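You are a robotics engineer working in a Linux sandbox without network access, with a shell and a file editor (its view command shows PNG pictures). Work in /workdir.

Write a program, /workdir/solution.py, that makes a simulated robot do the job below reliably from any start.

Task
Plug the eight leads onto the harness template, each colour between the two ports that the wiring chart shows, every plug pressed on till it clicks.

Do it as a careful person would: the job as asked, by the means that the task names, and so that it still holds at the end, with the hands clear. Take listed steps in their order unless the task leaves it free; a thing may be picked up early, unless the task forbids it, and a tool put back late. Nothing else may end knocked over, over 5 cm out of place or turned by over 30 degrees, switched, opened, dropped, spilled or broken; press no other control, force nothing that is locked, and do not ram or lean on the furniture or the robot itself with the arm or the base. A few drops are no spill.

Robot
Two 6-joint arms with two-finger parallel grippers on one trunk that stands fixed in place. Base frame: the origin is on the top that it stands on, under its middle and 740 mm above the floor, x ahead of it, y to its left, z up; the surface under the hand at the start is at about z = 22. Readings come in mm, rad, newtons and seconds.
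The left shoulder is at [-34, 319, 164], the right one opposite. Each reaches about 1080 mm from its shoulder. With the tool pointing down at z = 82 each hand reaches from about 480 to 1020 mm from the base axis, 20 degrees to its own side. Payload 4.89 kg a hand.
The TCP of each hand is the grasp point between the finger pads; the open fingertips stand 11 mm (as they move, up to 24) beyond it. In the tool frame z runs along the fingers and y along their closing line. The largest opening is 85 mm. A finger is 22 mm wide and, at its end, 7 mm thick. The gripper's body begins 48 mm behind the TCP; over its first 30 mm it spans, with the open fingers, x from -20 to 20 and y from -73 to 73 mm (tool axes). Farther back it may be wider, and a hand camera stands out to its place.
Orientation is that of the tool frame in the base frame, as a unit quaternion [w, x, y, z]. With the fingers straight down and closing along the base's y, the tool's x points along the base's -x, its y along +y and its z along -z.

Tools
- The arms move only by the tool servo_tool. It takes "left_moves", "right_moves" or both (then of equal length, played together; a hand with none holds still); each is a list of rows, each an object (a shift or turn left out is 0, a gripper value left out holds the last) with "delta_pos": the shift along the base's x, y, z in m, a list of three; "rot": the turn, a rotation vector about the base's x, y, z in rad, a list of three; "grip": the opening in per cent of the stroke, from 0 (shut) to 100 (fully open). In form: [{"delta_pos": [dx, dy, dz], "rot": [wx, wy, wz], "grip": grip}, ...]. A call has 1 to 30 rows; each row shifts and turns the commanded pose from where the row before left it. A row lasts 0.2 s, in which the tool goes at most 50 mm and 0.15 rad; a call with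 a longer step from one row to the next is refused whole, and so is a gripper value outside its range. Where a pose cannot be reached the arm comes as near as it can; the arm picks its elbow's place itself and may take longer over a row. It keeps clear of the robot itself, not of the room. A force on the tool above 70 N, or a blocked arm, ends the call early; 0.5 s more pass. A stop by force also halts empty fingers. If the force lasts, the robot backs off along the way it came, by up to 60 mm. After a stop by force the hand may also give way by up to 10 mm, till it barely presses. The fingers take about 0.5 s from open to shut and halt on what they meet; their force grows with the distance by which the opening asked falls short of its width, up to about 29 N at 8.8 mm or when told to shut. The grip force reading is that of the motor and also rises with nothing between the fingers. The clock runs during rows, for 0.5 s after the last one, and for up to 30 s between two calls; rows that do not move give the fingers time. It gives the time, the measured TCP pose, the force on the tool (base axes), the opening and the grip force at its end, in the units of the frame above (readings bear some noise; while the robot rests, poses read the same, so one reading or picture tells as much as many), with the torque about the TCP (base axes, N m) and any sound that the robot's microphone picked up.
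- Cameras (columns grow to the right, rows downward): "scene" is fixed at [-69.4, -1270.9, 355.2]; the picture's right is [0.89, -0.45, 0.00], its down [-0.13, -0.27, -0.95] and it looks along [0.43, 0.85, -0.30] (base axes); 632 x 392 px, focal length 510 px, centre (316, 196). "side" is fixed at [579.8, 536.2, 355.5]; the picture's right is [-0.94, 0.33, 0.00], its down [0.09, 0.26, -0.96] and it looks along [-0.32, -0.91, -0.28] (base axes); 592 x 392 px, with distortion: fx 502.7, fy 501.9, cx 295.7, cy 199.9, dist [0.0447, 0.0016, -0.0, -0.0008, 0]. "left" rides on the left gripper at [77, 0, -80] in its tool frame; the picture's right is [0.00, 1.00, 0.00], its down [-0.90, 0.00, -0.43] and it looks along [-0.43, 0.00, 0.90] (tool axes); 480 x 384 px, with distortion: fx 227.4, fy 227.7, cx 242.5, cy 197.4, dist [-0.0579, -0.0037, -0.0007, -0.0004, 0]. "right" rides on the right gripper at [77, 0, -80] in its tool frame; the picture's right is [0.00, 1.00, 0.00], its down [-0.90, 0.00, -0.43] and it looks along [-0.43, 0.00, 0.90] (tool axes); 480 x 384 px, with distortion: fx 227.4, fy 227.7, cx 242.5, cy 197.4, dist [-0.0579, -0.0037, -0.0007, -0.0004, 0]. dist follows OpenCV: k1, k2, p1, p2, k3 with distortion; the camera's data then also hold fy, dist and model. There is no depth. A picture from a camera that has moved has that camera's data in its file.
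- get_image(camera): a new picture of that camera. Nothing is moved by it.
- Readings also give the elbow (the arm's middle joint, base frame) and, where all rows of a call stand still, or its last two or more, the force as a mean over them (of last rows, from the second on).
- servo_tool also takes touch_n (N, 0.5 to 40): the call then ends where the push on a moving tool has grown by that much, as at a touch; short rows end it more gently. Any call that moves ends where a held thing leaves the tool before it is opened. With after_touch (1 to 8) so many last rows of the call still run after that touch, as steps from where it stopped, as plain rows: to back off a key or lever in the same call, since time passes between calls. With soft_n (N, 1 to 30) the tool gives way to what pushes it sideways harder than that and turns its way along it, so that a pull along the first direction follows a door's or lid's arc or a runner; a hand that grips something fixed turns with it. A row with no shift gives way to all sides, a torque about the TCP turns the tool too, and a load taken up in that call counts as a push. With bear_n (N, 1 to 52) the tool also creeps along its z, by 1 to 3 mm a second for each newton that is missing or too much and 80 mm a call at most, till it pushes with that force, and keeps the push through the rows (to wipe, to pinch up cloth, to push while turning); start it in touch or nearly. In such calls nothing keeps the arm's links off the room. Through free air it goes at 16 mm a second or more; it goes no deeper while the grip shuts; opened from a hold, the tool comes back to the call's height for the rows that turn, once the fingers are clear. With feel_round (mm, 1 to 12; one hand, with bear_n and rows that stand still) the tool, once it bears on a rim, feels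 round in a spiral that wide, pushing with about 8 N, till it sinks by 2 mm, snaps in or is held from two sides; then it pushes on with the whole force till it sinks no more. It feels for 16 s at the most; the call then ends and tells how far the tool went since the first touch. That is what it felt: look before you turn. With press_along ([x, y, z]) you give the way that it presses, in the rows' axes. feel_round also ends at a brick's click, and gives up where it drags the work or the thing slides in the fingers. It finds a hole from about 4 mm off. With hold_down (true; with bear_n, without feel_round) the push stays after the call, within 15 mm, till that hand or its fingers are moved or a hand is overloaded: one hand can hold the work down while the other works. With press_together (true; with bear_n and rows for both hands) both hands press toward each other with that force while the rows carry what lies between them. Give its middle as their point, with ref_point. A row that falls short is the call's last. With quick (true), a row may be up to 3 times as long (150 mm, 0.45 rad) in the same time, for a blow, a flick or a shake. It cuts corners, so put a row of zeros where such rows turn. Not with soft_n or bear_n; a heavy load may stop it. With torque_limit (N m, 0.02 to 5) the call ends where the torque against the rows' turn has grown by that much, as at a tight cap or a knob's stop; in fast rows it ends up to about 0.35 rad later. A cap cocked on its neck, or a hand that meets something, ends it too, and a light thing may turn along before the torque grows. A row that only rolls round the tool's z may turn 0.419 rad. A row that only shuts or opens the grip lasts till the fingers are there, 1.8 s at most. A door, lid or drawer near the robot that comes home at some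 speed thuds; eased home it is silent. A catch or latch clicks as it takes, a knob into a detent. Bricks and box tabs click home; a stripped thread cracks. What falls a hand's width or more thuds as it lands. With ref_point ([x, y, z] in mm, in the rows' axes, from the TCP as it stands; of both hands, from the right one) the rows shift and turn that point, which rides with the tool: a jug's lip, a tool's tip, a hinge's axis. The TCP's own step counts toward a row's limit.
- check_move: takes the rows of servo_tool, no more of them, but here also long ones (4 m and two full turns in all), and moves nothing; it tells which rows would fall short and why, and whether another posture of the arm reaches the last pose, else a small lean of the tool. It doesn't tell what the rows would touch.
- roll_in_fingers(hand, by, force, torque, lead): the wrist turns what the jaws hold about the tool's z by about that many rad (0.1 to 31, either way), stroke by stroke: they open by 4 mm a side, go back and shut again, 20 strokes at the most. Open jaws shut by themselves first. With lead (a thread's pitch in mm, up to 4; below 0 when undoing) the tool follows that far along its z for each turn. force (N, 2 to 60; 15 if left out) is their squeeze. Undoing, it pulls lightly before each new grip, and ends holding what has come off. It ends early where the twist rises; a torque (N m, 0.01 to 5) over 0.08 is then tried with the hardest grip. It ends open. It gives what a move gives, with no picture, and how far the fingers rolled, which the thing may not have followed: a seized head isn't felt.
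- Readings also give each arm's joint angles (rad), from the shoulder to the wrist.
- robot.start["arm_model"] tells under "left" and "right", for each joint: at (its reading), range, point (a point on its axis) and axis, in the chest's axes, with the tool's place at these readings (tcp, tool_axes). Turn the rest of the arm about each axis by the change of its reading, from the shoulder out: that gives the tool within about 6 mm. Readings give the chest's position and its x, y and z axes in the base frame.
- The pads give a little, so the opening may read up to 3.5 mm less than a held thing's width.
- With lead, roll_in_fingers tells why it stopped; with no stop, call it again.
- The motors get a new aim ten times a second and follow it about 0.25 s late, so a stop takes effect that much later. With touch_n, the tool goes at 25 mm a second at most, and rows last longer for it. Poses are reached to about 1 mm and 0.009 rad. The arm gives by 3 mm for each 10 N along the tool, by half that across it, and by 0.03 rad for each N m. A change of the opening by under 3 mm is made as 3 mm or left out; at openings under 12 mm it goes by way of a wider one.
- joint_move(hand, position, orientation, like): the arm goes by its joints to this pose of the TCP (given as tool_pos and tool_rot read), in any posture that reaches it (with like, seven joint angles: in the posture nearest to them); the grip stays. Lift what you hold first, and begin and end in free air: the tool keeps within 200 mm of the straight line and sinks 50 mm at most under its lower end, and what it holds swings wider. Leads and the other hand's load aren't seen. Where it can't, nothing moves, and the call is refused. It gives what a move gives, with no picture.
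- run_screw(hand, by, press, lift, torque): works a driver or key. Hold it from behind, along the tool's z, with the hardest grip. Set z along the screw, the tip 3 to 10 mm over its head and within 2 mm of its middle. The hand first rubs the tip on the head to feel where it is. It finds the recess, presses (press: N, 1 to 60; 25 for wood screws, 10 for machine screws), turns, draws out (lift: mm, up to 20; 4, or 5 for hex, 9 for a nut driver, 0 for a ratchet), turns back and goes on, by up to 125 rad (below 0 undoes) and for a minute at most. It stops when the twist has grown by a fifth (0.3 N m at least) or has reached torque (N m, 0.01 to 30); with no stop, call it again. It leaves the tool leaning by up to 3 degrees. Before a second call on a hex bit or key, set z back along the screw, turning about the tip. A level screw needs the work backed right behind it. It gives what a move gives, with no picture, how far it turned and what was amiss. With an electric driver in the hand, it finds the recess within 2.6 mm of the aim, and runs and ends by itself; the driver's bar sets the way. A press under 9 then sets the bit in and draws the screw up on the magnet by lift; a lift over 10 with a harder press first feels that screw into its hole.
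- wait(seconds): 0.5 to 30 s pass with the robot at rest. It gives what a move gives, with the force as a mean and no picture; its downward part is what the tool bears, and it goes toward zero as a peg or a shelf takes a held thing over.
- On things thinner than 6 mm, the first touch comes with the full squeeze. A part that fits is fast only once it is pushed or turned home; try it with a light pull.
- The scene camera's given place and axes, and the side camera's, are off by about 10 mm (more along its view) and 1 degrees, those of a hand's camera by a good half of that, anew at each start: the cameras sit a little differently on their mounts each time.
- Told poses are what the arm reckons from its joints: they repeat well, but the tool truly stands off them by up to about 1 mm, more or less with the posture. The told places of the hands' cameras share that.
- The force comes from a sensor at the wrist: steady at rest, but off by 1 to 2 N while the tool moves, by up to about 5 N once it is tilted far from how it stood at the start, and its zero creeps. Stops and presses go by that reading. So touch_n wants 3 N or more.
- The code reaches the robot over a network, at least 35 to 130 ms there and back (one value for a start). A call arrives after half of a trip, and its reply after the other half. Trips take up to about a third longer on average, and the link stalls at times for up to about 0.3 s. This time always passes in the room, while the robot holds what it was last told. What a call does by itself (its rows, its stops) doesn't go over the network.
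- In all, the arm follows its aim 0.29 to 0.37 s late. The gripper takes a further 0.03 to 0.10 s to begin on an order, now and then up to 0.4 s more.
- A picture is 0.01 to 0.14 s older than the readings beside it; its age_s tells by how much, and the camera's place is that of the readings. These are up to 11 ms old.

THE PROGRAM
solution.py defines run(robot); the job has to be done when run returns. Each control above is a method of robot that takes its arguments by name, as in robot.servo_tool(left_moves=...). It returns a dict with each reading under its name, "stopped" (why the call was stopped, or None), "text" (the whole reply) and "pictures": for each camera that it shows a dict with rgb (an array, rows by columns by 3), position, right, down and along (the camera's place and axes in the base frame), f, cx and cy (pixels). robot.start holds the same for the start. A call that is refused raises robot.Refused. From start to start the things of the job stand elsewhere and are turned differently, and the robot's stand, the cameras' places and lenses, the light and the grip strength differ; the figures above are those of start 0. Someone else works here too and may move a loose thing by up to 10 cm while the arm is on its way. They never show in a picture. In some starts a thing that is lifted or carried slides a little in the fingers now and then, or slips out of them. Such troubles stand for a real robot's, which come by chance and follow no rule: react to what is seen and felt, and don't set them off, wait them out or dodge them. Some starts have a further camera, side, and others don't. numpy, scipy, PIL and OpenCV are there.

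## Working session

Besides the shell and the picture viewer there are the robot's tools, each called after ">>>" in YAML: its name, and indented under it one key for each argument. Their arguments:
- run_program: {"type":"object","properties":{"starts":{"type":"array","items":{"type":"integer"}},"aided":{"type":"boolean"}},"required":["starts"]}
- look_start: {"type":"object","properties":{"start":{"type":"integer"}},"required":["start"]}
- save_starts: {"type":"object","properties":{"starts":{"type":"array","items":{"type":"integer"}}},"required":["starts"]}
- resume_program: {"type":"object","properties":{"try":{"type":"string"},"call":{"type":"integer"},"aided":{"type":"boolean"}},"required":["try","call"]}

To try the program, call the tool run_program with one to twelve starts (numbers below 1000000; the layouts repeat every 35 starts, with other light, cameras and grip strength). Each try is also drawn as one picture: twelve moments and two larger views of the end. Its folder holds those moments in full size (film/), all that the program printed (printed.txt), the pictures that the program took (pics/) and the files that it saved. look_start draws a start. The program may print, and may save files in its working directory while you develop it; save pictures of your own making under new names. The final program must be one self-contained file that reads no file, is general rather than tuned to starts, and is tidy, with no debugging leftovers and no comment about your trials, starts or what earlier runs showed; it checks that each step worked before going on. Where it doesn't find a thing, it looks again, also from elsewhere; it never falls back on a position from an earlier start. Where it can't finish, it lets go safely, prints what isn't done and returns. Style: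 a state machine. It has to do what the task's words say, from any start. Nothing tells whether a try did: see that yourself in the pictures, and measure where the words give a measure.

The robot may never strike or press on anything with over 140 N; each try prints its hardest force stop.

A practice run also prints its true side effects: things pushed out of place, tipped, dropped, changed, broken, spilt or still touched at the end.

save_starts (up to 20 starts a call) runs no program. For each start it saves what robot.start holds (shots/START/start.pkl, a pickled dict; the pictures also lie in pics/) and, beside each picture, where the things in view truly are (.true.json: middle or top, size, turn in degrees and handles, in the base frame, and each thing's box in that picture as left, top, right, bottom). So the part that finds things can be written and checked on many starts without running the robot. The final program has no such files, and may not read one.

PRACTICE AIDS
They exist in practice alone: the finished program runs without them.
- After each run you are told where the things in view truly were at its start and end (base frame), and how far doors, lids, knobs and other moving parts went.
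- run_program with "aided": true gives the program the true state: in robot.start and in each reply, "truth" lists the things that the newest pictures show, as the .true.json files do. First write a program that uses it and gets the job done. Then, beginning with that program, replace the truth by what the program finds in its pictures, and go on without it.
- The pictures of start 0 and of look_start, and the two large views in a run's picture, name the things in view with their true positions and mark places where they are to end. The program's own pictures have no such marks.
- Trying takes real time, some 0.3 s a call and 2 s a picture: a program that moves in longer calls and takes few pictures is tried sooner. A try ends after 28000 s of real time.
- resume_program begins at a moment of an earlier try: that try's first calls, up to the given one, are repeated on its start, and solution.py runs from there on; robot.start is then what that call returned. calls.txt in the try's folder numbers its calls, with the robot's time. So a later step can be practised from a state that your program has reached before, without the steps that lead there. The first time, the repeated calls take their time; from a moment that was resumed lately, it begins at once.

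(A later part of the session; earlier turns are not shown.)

>>> run_program:
  starts: [385,387,396,399,402,403,409,410,413,32,33,34]

```text
start 385: the program ran to its end; ended at 1927 s after 887 calls; force stops 0; side effects: none; picture: runs/040_start385/film.png
truly, at the start (base frame, mm): white lead middle [261.0, -113.0, 6.0]; white plug middle [176.0, -98.0, 10.0], turned 16.0 degrees; white plug middle [315.0, -176.0, 10.0], turned 96.0 degrees; yellow lead middle [265.0, -769.0, 5.0]; yellow plug middle [169.0, -780.0, 10.0], turned 44.0 degrees; yellow plug middle [362.0, -776.0, 8.0], turned -143.0 degrees; blue lead middle [318.0, -614.0, 5.0]; blue plug middle [177.0, -652.0, 10.0], turned 41.0 degrees; blue plug middle [426.0, -640.0, 7.0], turned 32.0 degrees; green lead middle [288.0, -701.0, 5.0]; green plug middle [177.0, -754.0, 10.0], turned 48.0 degrees; green plug middle [410.0, -705.0, 10.0], turned 156.0 degrees; purple lead middle [337.0, 58.0, 6.0]; purple plug middle [250.0, 38.0, 10.0], turned 53.0 degrees; purple plug middle [409.0, 9.0, 10.0], turned 107.0 degrees; orange lead middle [453.0, -645.0, 5.0]
truly, at the end (base frame, mm): white lead middle [411.0, -208.0, 34.0]; white plug middle [352.0, -226.0, 37.0], turned 76.0 degrees; white plug middle [431.0, -260.0, 37.0], turned 45.0 degrees; yellow lead middle [423.0, -298.0, 41.0]; yellow plug middle [353.0, -269.0, 37.0], turned 38.0 degrees; yellow plug middle [432.0, -384.0, 37.0], turned 28.0 degrees; blue lead middle [436.0, -388.0, 40.0]; blue plug middle [354.0, -311.0, 38.0], turned 27.0 degrees; blue plug middle [432.0, -506.0, 37.0], turned 26.0 degrees; green lead middle [361.0, -261.0, 39.0]; green plug middle [353.0, -353.0, 37.0], turned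 38.0 degrees; green plug middle [278.0, -228.0, 37.0], turned 24.0 degrees; purple lead middle [302.0, -308.0, 45.0]; purple plug middle [278.0, -379.0, 37.0], turned 0.0 degrees; purple plug middle [277.0, -268.0, 37.0], turned 56.0 degrees; orange lead middle [268.0, -420.0, 34.0]
All eight leads are plugged on.

start 387: the program ran to its end; ended at 1398 s after 594 calls; force stops 0; side effects: none; picture: runs/040_start387/film.png
truly, at the start (base frame, mm): white lead middle [363.0, -74.0, 6.0]; white plug middle [283.0, -103.0, 10.0], turned 50.0 degrees; white plug middle [443.0, -102.0, 10.0], turned 130.0 degrees; yellow lead middle [252.0, -770.0, 9.0]; yellow plug middle [172.0, -779.0, 10.0], turned 58.0 degrees; yellow plug middle [270.0, -811.0, 8.0], turned -96.0 degrees; blue lead middle [442.0, -644.0, 5.0]; blue plug middle [299.0, -617.0, 10.0], turned 13.0 degrees; blue plug middle [557.0, -734.0, 10.0], turned 119.0 degrees; green lead middle [368.0, -757.0, 5.0]; green plug middle [249.0, -803.0, 10.0], turned 32.0 degrees; green plug middle [492.0, -742.0, 10.0], turned 167.0 degrees; purple lead middle [439.0, 4.0, 6.0]; purple plug middle [349.0, 7.0, 10.0], turned 47.0 degrees; purple plug middle [524.0, -34.0, 8.0], turned 116.0 degrees; orange lead middle [323.0, -598.0, 5.0]
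truly, at the end (base frame, mm): white lead middle [412.0, -210.0, 33.0]; white plug middle [352.0, -226.0, 37.0], turned 74.0 degrees; white plug middle [431.0, -261.0, 37.0], turned 46.0 degrees; yellow lead middle [418.0, -306.0, 44.0]; yellow plug middle [354.0, -269.0, 37.0], turned 32.0 degrees; yellow plug middle [431.0, -384.0, 38.0], turned 29.0 degrees; blue lead middle [448.0, -390.0, 39.0]; blue plug middle [432.0, -506.0, 37.0], turned 26.0 degrees; blue plug middle [354.0, -312.0, 37.0], turned 17.0 degrees; green lead middle [360.0, -261.0, 39.0]; green plug middle [353.0, -353.0, 37.0], turned 40.0 degrees; green plug middle [277.0, -228.0, 38.0], turned 22.0 degrees; purple lead middle [235.0, -307.0, 34.0]; purple plug middle [272.0, -270.0, 37.0], turned 165.0 degrees; purple plug middle [272.0, -378.0, 37.0], turned 154.0 degrees; orange lead middle [368.0, -364.0, 34.0]
All eight leads are plugged on.

start 396: the program ran to its end; ended at 1299 s after 537 calls; force stops 0; side effects: none; picture: runs/040_start396/film.png
truly, at the start (base frame, mm): white lead middle [255.0, -82.0, 6.0]; white plug middle [178.0, -119.0, 10.0], turned 57.0 degrees; white plug middle [338.0, -101.0, 10.0], turned 136.0 degrees; yellow lead middle [262.0, -789.0, 4.0]; yellow plug middle [169.0, -779.0, 10.0], turned 50.0 degrees; yellow plug middle [364.0, -774.0, 8.0], turned -159.0 degrees; blue lead middle [282.0, -605.0, 4.0]; blue plug middle [144.0, -654.0, 10.0], turned 43.0 degrees; blue plug middle [427.0, -625.0, 10.0], turned 149.0 degrees; green lead middle [259.0, -725.0, 5.0]; green plug middle [166.0, -730.0, 9.0], turned 162.0 degrees; green plug middle [386.0, -738.0, 10.0], turned 159.0 degrees; purple lead middle [376.0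, 15.0, 5.0]; purple plug middle [285.0, -1.0, 8.0], turned 68.0 degrees; purple plug middle [465.0, -18.0, 10.0], turned 110.0 degrees; orange lead middle [279.0, -695.0, 4.0]
truly, at the end (base frame, mm): white lead middle [411.0, -209.0, 30.0]; white plug middle [352.0, -226.0, 37.0], turned 76.0 degrees; white plug middle [431.0, -261.0, 37.0], turned 44.0 degrees; yellow lead middle [434.0, -304.0, 30.0]; yellow plug middle [353.0, -270.0, 37.0], turned 31.0 degrees; yellow plug middle [431.0, -383.0, 37.0], turned 38.0 degrees; blue lead middle [450.0, -402.0, 45.0]; blue plug middle [431.0, -506.0, 38.0], turned 25.0 degrees; blue plug middle [354.0, -314.0, 37.0], turned -20.0 degrees; green lead middle [357.0, -262.0, 43.0]; green plug middle [353.0, -353.0, 37.0], turned 38.0 degrees; green plug middle [277.0, -227.0, 37.0], turned 36.0 degrees; purple lead middle [241.0, -302.0, 48.0]; purple plug middle [272.0, -378.0, 37.0], turned 156.0 degrees; purple plug middle [273.0, -269.0, 37.0], turned 139.0 degrees; orange lead middle [356.0, -352.0, 42.0]
All eight leads are plugged on.

start 399: the program ran to its end; ended at 708 s after 417 calls; force stops 0; side effects: none; picture: runs/040_start399/film.png
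truly, at the start (base frame, mm): white lead middle [195.0, -68.0, 6.0]; white plug middle [132.0, -125.0, 10.0], turned 70.0 degrees; white plug middle [279.0, -65.0, 10.0], turned 151.0 degrees; yellow lead middle [231.0, -812.0, 4.0]; yellow plug middle [118.0, -793.0, 8.0], turned -7.0 degrees; yellow plug middle [312.0, -789.0, 8.0], turned -80.0 degrees; blue lead middle [351.0, -573.0, 4.0]; blue plug middle [205.0, -581.0, 10.0], turned 26.0 degrees; blue plug middle [485.0, -633.0, 10.0], turned 132.0 degrees; green lead middle [346.0, -726.0, 5.0]; green plug middle [225.0, -709.0, 10.0], turned 15.0 degrees; green plug middle [447.0, -795.0, 10.0], turned 123.0 degrees; purple lead middle [199.0, 47.0, 6.0]; purple plug middle [121.0, 5.0, 10.0], turned 66.0 degrees; purple plug middle [282.0, 14.0, 10.0], turned 120.0 degrees; orange lead middle [241.0, -673.0, 5.0]
truly, at the end (base frame, mm): white lead middle [196.0, -68.0, 6.0]; white plug middle [132.0, -125.0, 10.0], turned 70.0 degrees; white plug middle [280.0, -64.0, 10.0], turned 148.0 degrees; yellow lead middle [231.0, -812.0, 4.0]; yellow plug middle [118.0, -793.0, 8.0], turned -7.0 degrees; yellow plug middle [312.0, -789.0, 8.0], turned -80.0 degrees; blue lead middle [401.0, -393.0, 40.0]; blue plug middle [382.0, -506.0, 37.0], turned 26.0 degrees; blue plug middle [304.0, -313.0, 37.0], turned 8.0 degrees; green lead middle [346.0, -726.0, 5.0]; green plug middle [225.0, -709.0, 10.0], turned 15.0 degrees; green plug middle [447.0, -795.0, 10.0], turned 123.0 degrees; purple lead middle [199.0, 47.0, 6.0]; purple plug middle [121.0, 5.0, 10.0], turned 66.0 degrees; purple plug middle [282.0, 14.0, 10.0], turned 120.0 degrees; orange lead middle [241.0, -673.0, 5.0]
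Not done: the orange plug at volume out, the orange plug at preamp in, the yellow plug at switch m, the yellow plug at middle, the green plug at volume in, the green plug at switch out, the purple plug at tone, the purple plug at volume t, the white plug at switch n, the white plug at neck, the black plug at jack.

start 402: the program ran to its end; ended at 1355 s after 551 calls; force stops 0; side effects: none; picture: runs/040_start402/film.png
truly, at the start (base frame, mm): white lead middle [352.0, -84.0, 6.0]; white plug middle [268.0, -83.0, 10.0], turned 30.0 degrees; white plug middle [418.0, -137.0, 10.0], turned 110.0 degrees; yellow lead middle [216.0, -804.0, 2.0]; yellow plug middle [115.0, -781.0, 7.0], turned -79.0 degrees; yellow plug middle [315.0, -792.0, 7.0], turned -72.0 degrees; blue lead middle [223.0, -637.0, 4.0]; blue plug middle [104.0, -722.0, 10.0], turned 59.0 degrees; blue plug middle [368.0, -616.0, 10.0], turned 165.0 degrees; green lead middle [373.0, -724.0, 5.0]; green plug middle [268.0, -787.0, 10.0], turned 52.0 degrees; green plug middle [495.0, -715.0, 10.0], turned 161.0 degrees; purple lead middle [316.0, 9.0, 6.0]; purple plug middle [228.0, -5.0, 10.0], turned 48.0 degrees; purple plug middle [384.0, -48.0, 10.0], turned 102.0 degrees; orange lead middle [319.0, -687.0, 5.0]
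truly, at the end (base frame, mm): white lead middle [340.0, -243.0, 36.0]; white plug middle [302.0, -226.0, 37.0], turned 77.0 degrees; white plug middle [378.0, -266.0, 37.0], turned -119.0 degrees; yellow lead middle [306.0, -318.0, 55.0]; yellow plug middle [376.0, -384.0, 37.0], turned 169.0 degrees; yellow plug middle [298.0, -269.0, 38.0], turned 150.0 degrees; blue lead middle [399.0, -391.0, 39.0]; blue plug middle [304.0, -312.0, 37.0], turned 19.0 degrees; blue plug middle [382.0, -506.0, 37.0], turned 25.0 degrees; green lead middle [214.0, -300.0, 40.0]; green plug middle [298.0, -354.0, 37.0], turned 162.0 degrees; green plug middle [223.0, -231.0, 37.0], turned -143.0 degrees; purple lead middle [185.0, -321.0, 35.0]; purple plug middle [222.0, -270.0, 37.0], turned 167.0 degrees; purple plug middle [222.0, -379.0, 37.0], turned -180.0 degrees; orange lead middle [223.0, -421.0, 33.0]
All eight leads are plugged on.

start 403: the program ran to its end; ended at 1156 s after 482 calls; force stops 0; side effects: none; picture: runs/040_start403/film.png
truly, at the start (base frame, mm): white lead middle [261.0, -154.0, 13.0]; white plug middle [181.0, -187.0, 10.0], turned 52.0 degrees; white plug middle [341.0, -180.0, 10.0], turned 132.0 degrees; yellow lead middle [251.0, -702.0, 5.0]; yellow plug middle [143.0, -668.0, 10.0], turned 4.0 degrees; yellow plug middle [331.0, -781.0, 10.0], turned 114.0 degrees; blue lead middle [424.0, -619.0, 4.0]; blue plug middle [278.0, -633.0, 10.0], turned 29.0 degrees; blue plug middle [560.0, -673.0, 10.0], turned 135.0 degrees; green lead middle [407.0, -714.0, 5.0]; green plug middle [285.0, -721.0, 10.0], turned 26.0 degrees; green plug middle [519.0, -763.0, 10.0], turned 134.0 degrees; purple lead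 middle [189.0, -23.0, 6.0]; purple plug middle [142.0, -99.0, 10.0], turned 97.0 degrees; purple plug middle [277.0, -9.0, 10.0], turned 151.0 degrees; orange lead middle [377.0, -645.0, 5.0]
truly, at the end (base frame, mm): white lead middle [408.0, -207.0, 31.0]; white plug middle [352.0, -226.0, 37.0], turned 76.0 degrees; white plug middle [431.0, -261.0, 37.0], turned 50.0 degrees; yellow lead middle [434.0, -302.0, 46.0]; yellow plug middle [353.0, -270.0, 37.0], turned 31.0 degrees; yellow plug middle [431.0, -384.0, 37.0], turned 27.0 degrees; blue lead middle [448.0, -391.0, 39.0]; blue plug middle [354.0, -312.0, 37.0], turned 19.0 degrees; blue plug middle [431.0, -506.0, 37.0], turned 26.0 degrees; green lead middle [364.0, -261.0, 38.0]; green plug middle [278.0, -228.0, 37.0], turned 25.0 degrees; green plug middle [353.0, -353.0, 37.0], turned 37.0 degrees; purple lead middle [320.0, -318.0, 37.0]; purple plug middle [278.0, -270.0, 37.0], turned 13.0 degrees; purple plug middle [278.0, -379.0, 37.0], turned -2.0 degrees; orange lead middle [266.0, -417.0, 33.0]
All eight leads are plugged on.

start 409: the program ran to its end; ended at 1888 s after 809 calls; force stops 0; side effects: none; picture: runs/040_start409/film.png
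truly, at the start (base frame, mm): white lead middle [208.0, -109.0, 6.0]; white plug middle [151.0, -172.0, 10.0], turned 79.0 degrees; white plug middle [292.0, -96.0, 10.0], turned 159.0 degrees; yellow lead middle [222.0, -710.0, 5.0]; yellow plug middle [118.0, -753.0, 10.0], turned 44.0 degrees; yellow plug middle [334.0, -718.0, 10.0], turned 154.0 degrees; blue lead middle [416.0, -609.0, 4.0]; blue plug middle [270.0, -595.0, 10.0], turned 18.0 degrees; blue plug middle [539.0, -687.0, 10.0], turned 124.0 degrees; green lead middle [257.0, -737.0, 5.0]; green plug middle [159.0, -810.0, 10.0], turned 59.0 degrees; green plug middle [377.0, -716.0, 10.0], turned 164.0 degrees; purple lead middle [397.0, 53.0, 6.0]; purple plug middle [320.0, 8.0, 10.0], turned 69.0 degrees; purple plug middle [481.0, 24.0, 10.0], turned 122.0 degrees; orange lead middle [315.0, -562.0, 5.0]
truly, at the end (base frame, mm): white lead middle [411.0, -211.0, 35.0]; white plug middle [431.0, -261.0, 37.0], turned 47.0 degrees; white plug middle [352.0, -226.0, 37.0], turned 75.0 degrees; yellow lead middle [421.0, -298.0, 38.0]; yellow plug middle [432.0, -384.0, 38.0], turned 28.0 degrees; yellow plug middle [353.0, -269.0, 37.0], turned 39.0 degrees; blue lead middle [436.0, -382.0, 43.0]; blue plug middle [431.0, -506.0, 37.0], turned 28.0 degrees; blue plug middle [354.0, -312.0, 37.0], turned 14.0 degrees; green lead middle [350.0, -254.0, 38.0]; green plug middle [277.0, -227.0, 37.0], turned 39.0 degrees; green plug middle [353.0, -353.0, 37.0], turned 38.0 degrees; purple lead middle [234.0, -306.0, 34.0]; purple plug middle [272.0, -378.0, 38.0], turned 156.0 degrees; purple plug middle [272.0, -270.0, 37.0], turned 161.0 degrees; orange lead middle [350.0, -346.0, 43.0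]
All eight leads are plugged on.

start 410: the program ran to its end; ended at 1292 s after 544 calls; force stops 0; side effects: none; picture: runs/040_start410/film.png
truly, at the start (base frame, mm): white lead middle [199.0, -185.0, 6.0]; white plug middle [133.0, -239.0, 10.0], turned 70.0 degrees; white plug middle [284.0, -185.0, 10.0], turned 150.0 degrees; yellow lead middle [232.0, -708.0, 5.0]; yellow plug middle [127.0, -667.0, 10.0], turned 0.0 degrees; yellow plug middle [308.0, -791.0, 10.0], turned 110.0 degrees; blue lead middle [395.0, -602.0, 4.0]; blue plug middle [251.0, -622.0, 10.0], turned 31.0 degrees; blue plug middle [533.0, -651.0, 10.0], turned 137.0 degrees; green lead middle [478.0, -691.0, 5.0]; green plug middle [355.0, -694.0, 10.0], turned 22.0 degrees; green plug middle [589.0, -742.0, 10.0], turned 132.0 degrees; purple lead middle [364.0, 43.0, 6.0]; purple plug middle [285.0, 3.0, 10.0], turned 65.0 degrees; purple plug middle [446.0, 9.0, 10.0], turned 119.0 degrees; orange lead middle [277.0, -678.0, 6.0]
truly, at the end (base frame, mm): white lead middle [411.0, -209.0, 30.0]; white plug middle [352.0, -226.0, 37.0], turned 76.0 degrees; white plug middle [431.0, -261.0, 37.0], turned 45.0 degrees; yellow lead middle [432.0, -301.0, 41.0]; yellow plug middle [431.0, -383.0, 37.0], turned 40.0 degrees; yellow plug middle [354.0, -270.0, 37.0], turned 29.0 degrees; blue lead middle [332.0, -427.0, 35.0]; blue plug middle [426.0, -507.0, 37.0], turned -174.0 degrees; blue plug middle [348.0, -314.0, 37.0], turned -154.0 degrees; green lead middle [360.0, -260.0, 39.0]; green plug middle [277.0, -227.0, 37.0], turned 37.0 degrees; green plug middle [353.0, -353.0, 37.0], turned 38.0 degrees; purple lead middle [264.0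, -313.0, 36.0]; purple plug middle [274.0, -268.0, 38.0], turned 107.0 degrees; purple plug middle [272.0, -379.0, 37.0], turned -180.0 degrees; orange lead middle [274.0, -401.0, 46.0]
All eight leads are plugged on.

start 413: the program ran to its end; ended at 3587 s after 2029 calls; force stops 1, the hardest at 70 N; side effects: none; picture: runs/040_start413/film.png
truly, at the start (base frame, mm): white lead middle [203.0, -110.0, 8.0]; white plug middle [115.0, -124.0, 10.0], turned 51.0 degrees; white plug middle [273.0, -125.0, 7.0], turned 76.0 degrees; yellow lead middle [207.0, -650.0, 5.0]; yellow plug middle [117.0, -717.0, 10.0], turned 59.0 degrees; yellow plug middle [318.0, -629.0, 10.0], turned 169.0 degrees; blue lead middle [255.0, -527.0, 4.0]; blue plug middle [109.0, -537.0, 10.0], turned 28.0 degrees; blue plug middle [389.0, -584.0, 10.0], turned 134.0 degrees; green lead middle [388.0, -728.0, 5.0]; green plug middle [288.0, -799.0, 10.0], turned 58.0 degrees; green plug middle [509.0, -709.0, 10.0], turned 166.0 degrees; purple lead middle [169.0, 22.0, 6.0]; purple plug middle [106.0, -39.0, 10.0], turned 82.0 degrees; purple plug middle [258.0, 14.0, 10.0], turned 136.0 degrees; orange lead middle [336.0, -649.0, 5.0]
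truly, at the end (base frame, mm): white lead middle [360.0, -213.0, 33.0]; white plug middle [381.0, -261.0, 37.0], turned 46.0 degrees; white plug middle [302.0, -226.0, 37.0], turned 76.0 degrees; yellow lead middle [306.0, -312.0, 38.0]; yellow plug middle [299.0, -269.0, 37.0], turned 140.0 degrees; yellow plug middle [376.0, -384.0, 37.0], turned 168.0 degrees; blue lead middle [253.0, -531.0, 4.0]; blue plug middle [127.0, -536.0, 10.0], turned 46.0 degrees; blue plug middle [337.0, -629.0, 9.0], turned 118.0 degrees; green lead middle [239.0, -277.0, 42.0]; green plug middle [298.0, -353.0, 37.0], turned 149.0 degrees; green plug middle [223.0, -231.0, 37.0], turned -134.0 degrees; purple lead middle [203.0, -311.0, 39.0]; purple plug middle [222.0, -270.0, 37.0], turned 161.0 degrees; purple plug middle [222.0, -379.0, 37.0], turned 180.0 degrees; orange lead middle [313.0, -354.0, 41.0]
Not done: the blue plug at switch b, the blue plug at bridge, the black plug at jack, the black plug at preamp out.

start 32: the program ran to its end; ended at 1787 s after 907 calls; force stops 0; side effects: none; picture: runs/040_start32/film.png
truly, at the start (base frame, mm): white lead middle [412.0, -57.0, 6.0]; white plug middle [343.0, -106.0, 10.0], turned 69.0 degrees; white plug middle [498.0, -61.0, 10.0], turned 146.0 degrees; yellow lead middle [273.0, -790.0, 4.0]; yellow plug middle [168.0, -780.0, 10.0], turned 51.0 degrees; yellow plug middle [361.0, -787.0, 8.0], turned -79.0 degrees; blue lead middle [270.0, -617.0, 4.0]; blue plug middle [141.0, -686.0, 10.0], turned 52.0 degrees; blue plug middle [416.0, -615.0, 10.0], turned 158.0 degrees; green lead middle [300.0, -759.0, 7.0]; green plug middle [185.0, -746.0, 10.0], turned -2.0 degrees;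 green plug middle [390.0, -738.0, 8.0], turned 72.0 degrees; purple lead middle [246.0, -111.0, 6.0]; purple plug middle [158.0, -110.0, 10.0], turned 38.0 degrees; purple plug middle [303.0, -179.0, 10.0], turned 92.0 degrees; orange lead middle [320.0, -652.0, 5.0]
truly, at the end (base frame, mm): white lead middle [408.0, -205.0, 31.0]; white plug middle [352.0, -226.0, 37.0], turned 75.0 degrees; white plug middle [431.0, -261.0, 37.0], turned 43.0 degrees; yellow lead middle [419.0, -294.0, 43.0]; yellow plug middle [353.0, -269.0, 37.0], turned 35.0 degrees; yellow plug middle [432.0, -384.0, 37.0], turned 28.0 degrees; blue lead middle [448.0, -387.0, 34.0]; blue plug middle [354.0, -312.0, 37.0], turned 18.0 degrees; blue plug middle [431.0, -505.0, 37.0], turned 38.0 degrees; green lead middle [363.0, -182.0, 33.0]; green plug middle [278.0, -228.0, 37.0], turned 27.0 degrees; green plug middle [397.0, -115.0, 10.0], turned 92.0 degrees; purple lead middle [235.0, -321.0, 35.0]; purple plug middle [272.0, -270.0, 37.0], turned 168.0 degrees; purple plug middle [272.0, -379.0, 37.0], turned -180.0 degrees; orange lead middle [264.0, -415.0, 33.0]
Not done: the green plug at switch out.

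start 33: the program ran to its end; ended at 1694 s after 776 calls; force stops 0; side effects: none; picture: runs/040_start33/film.png
truly, at the start (base frame, mm): white lead middle [220.0, -110.0, 6.0]; white plug middle [159.0, -168.0, 10.0], turned 74.0 degrees; white plug middle [305.0, -103.0, 10.0], turned 154.0 degrees; yellow lead middle [469.0, -740.0, 6.0]; yellow plug middle [367.0, -796.0, 10.0], turned 51.0 degrees; yellow plug middle [573.0, -708.0, 8.0], turned 142.0 degrees; blue lead middle [295.0, -588.0, 5.0]; blue plug middle [157.0, -573.0, 10.0], turned 29.0 degrees; blue plug middle [438.0, -614.0, 10.0], turned 135.0 degrees; green lead middle [332.0, -619.0, 5.0]; green plug middle [215.0, -582.0, 10.0], turned 5.0 degrees; green plug middle [419.0, -704.0, 10.0], turned 113.0 degrees; purple lead middle [375.0, 45.0, 6.0]; purple plug middle [297.0, 2.0, 10.0], turned 67.0 degrees; purple plug middle [458.0, 13.0, 10.0], turned 121.0 degrees; orange lead middle [433.0, -679.0, 14.0]
truly, at the end (base frame, mm): white lead middle [413.0, -212.0, 30.0]; white plug middle [352.0, -226.0, 37.0], turned 75.0 degrees; white plug middle [431.0, -261.0, 37.0], turned 32.0 degrees; yellow lead middle [423.0, -298.0, 35.0]; yellow plug middle [353.0, -269.0, 37.0], turned 38.0 degrees; yellow plug middle [432.0, -384.0, 37.0], turned 28.0 degrees; blue lead middle [448.0, -385.0, 36.0]; blue plug middle [354.0, -312.0, 37.0], turned 19.0 degrees; blue plug middle [432.0, -506.0, 37.0], turned 27.0 degrees; green lead middle [356.0, -258.0, 40.0]; green plug middle [353.0, -353.0, 38.0], turned 39.0 degrees; green plug middle [277.0, -227.0, 37.0], turned 37.0 degrees; purple lead middle [258.0, -311.0, 44.0]; purple plug middle [274.0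, -268.0, 37.0], turned 113.0 degrees; purple plug middle [272.0, -379.0, 38.0], turned -178.0 degrees; orange lead middle [290.0, -417.0, 35.0]
All eight leads are plugged on.

start 34: the program ran to its end; ended at 1433 s after 622 calls; force stops 0; side effects: none; picture: runs/040_start34/film.png
truly, at the start (base frame, mm): white lead middle [366.0, -78.0, 6.0]; white plug middle [283.0, -95.0, 10.0], turned 42.0 degrees; white plug middle [441.0, -118.0, 10.0], turned 122.0 degrees; yellow lead middle [443.0, -742.0, 5.0]; yellow plug middle [352.0, -808.0, 10.0], turned 58.0 degrees; yellow plug middle [555.0, -724.0, 10.0], turned 168.0 degrees; blue lead middle [330.0, -574.0, 4.0]; blue plug middle [183.0, -567.0, 10.0], turned 22.0 degrees; blue plug middle [457.0, -642.0, 10.0], turned 128.0 degrees; green lead middle [223.0, -693.0, 5.0]; green plug middle [107.0, -731.0, 10.0], turned 40.0 degrees; green plug middle [344.0, -713.0, 10.0], turned 148.0 degrees; purple lead middle [292.0, 59.0, 8.0]; purple plug middle [205.0, 107.0, 7.0], turned -32.0 degrees; purple plug middle [358.0, 12.0, 7.0], turned 56.0 degrees; orange lead middle [316.0, -661.0, 5.0]
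truly, at the end (base frame, mm): white lead middle [409.0, -206.0, 31.0]; white plug middle [352.0, -226.0, 37.0], turned 76.0 degrees; white plug middle [431.0, -261.0, 37.0], turned 43.0 degrees; yellow lead middle [432.0, -297.0, 41.0]; yellow plug middle [354.0, -269.0, 37.0], turned 31.0 degrees; yellow plug middle [432.0, -384.0, 37.0], turned 27.0 degrees; blue lead middle [436.0, -381.0, 44.0]; blue plug middle [353.0, -311.0, 38.0], turned 36.0 degrees; blue plug middle [432.0, -506.0, 37.0], turned 26.0 degrees; green lead middle [360.0, -261.0, 44.0]; green plug middle [353.0, -353.0, 37.0], turned 40.0 degrees; green plug middle [278.0, -228.0, 37.0], turned 24.0 degrees; purple lead middle [314.0, -315.0, 40.0]; purple plug middle [278.0, -379.0, 37.0], turned -1.0 degrees; purple plug middle [278.0, -271.0, 37.0], turned 6.0 degrees; orange lead middle [365.0, -359.0, 37.0]
All eight leads are plugged on.
```

```bash
cd /workdir; for d in runs/040_*; do echo "$d $(tail -1 $d/calls.txt) $(tail -2 $d/printed.txt | tr '\n' ' ')"; done
```

```text
runs/040_start32 907 1787.2 s servo_tool Not done: the green plug at switch out. 
runs/040_start33 776 1694.5 s servo_tool All eight leads are plugged on. 
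runs/040_start34 622 1433.2 s servo_tool All eight leads are plugged on. 
runs/040_start385 887 1927.3 s servo_tool All eight leads are plugged on. 
runs/040_start387 594 1397.6 s servo_tool All eight leads are plugged on. 
runs/040_start396 537 1299.0 s servo_tool All eight leads are plugged on. 
runs/040_start399 417 708.2 s servo_tool Not done: the orange plug at volume out, the orange plug at preamp in, the yellow plug at switch m, the yellow plug at middle, the green plug at volume in, the green plug at switch out, the purple plug at tone, the purple plug at volume t, the white plug at switch n, the white plug at neck, the black plug at jack. 
runs/040_start402 551 1354.9 s servo_tool All eight leads are plugged on. 
runs/040_start403 482 1155.9 s servo_tool All eight leads are plugged on. 
runs/040_start409 809 1888.1 s servo_tool All eight leads are plugged on. 
runs/040_start410 544 1292.0 s servo_tool All eight leads are plugged on. 
runs/040_start413 2029 3586.7 s servo_tool Not done: the blue plug at switch b, the blue plug at bridge, the black plug at jack, the black plug at preamp out. 
```

```bash
cd /workdir; ls; ls runs | tail -30; tail -40 runs/040_start399/calls.txt; cat runs/040_start399/printed.txt
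```

```text
dev
pics
runs
shots
solution.py
start0
036_start362
036_start363
036_start365
036_start366
037_start20
037_start21
037_start22
037_start23
037_start24
037_start25
037_start26
037_start27
037_start28
037_start29
037_start30
037_start31
038_start24
039_start24
040_start32
040_start33
040_start34
040_start385
040_start387
040_start396
040_start399
040_start402
040_start403
040_start409
040_start410
040_start413
378 674.7 s servo_tool
379 675.6 s servo_tool
380 676.5 s servo_tool
381 677.3 s servo_tool
382 678.2 s servo_tool
383 679.0 s servo_tool
384 679.9 s servo_tool
385 680.8 s servo_tool
386 681.6 s servo_tool
387 682.5 s servo_tool
388 683.3 s servo_tool
389 684.2 s servo_tool
390 685.1 s servo_tool
391 685.9 s servo_tool
392 686.8 s servo_tool
393 687.6 s servo_tool
394 688.5 s servo_tool
395 689.4 s servo_tool
396 690.2 s servo_tool
397 691.1 s servo_tool
398 691.9 s servo_tool
399 692.8 s servo_tool
400 693.6 s servo_tool
401 694.5 s servo_tool
402 695.4 s servo_tool
403 696.2 s servo_tool
404 697.1 s servo_tool
405 697.9 s servo_tool
406 698.8 s servo_tool
407 699.6 s servo_tool
408 700.5 s servo_tool
409 701.4 s servo_tool
410 702.2 s servo_tool
411 703.1 s servo_tool
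412 703.9 s servo_tool
413 704.8 s servo_tool
414 705.6 s servo_tool
415 706.5 s servo_tool
416 707.4 s servo_tool
417 708.2 s servo_tool
Not done: the orange plug at volume out, the orange plug at preamp in, the yellow plug at switch m, the yellow plug at middle, the green plug at volume in, the green plug at switch out, the purple plug at tone, the purple plug at volume t, the white plug at switch n, the white plug at neck, the black plug at jack.
```

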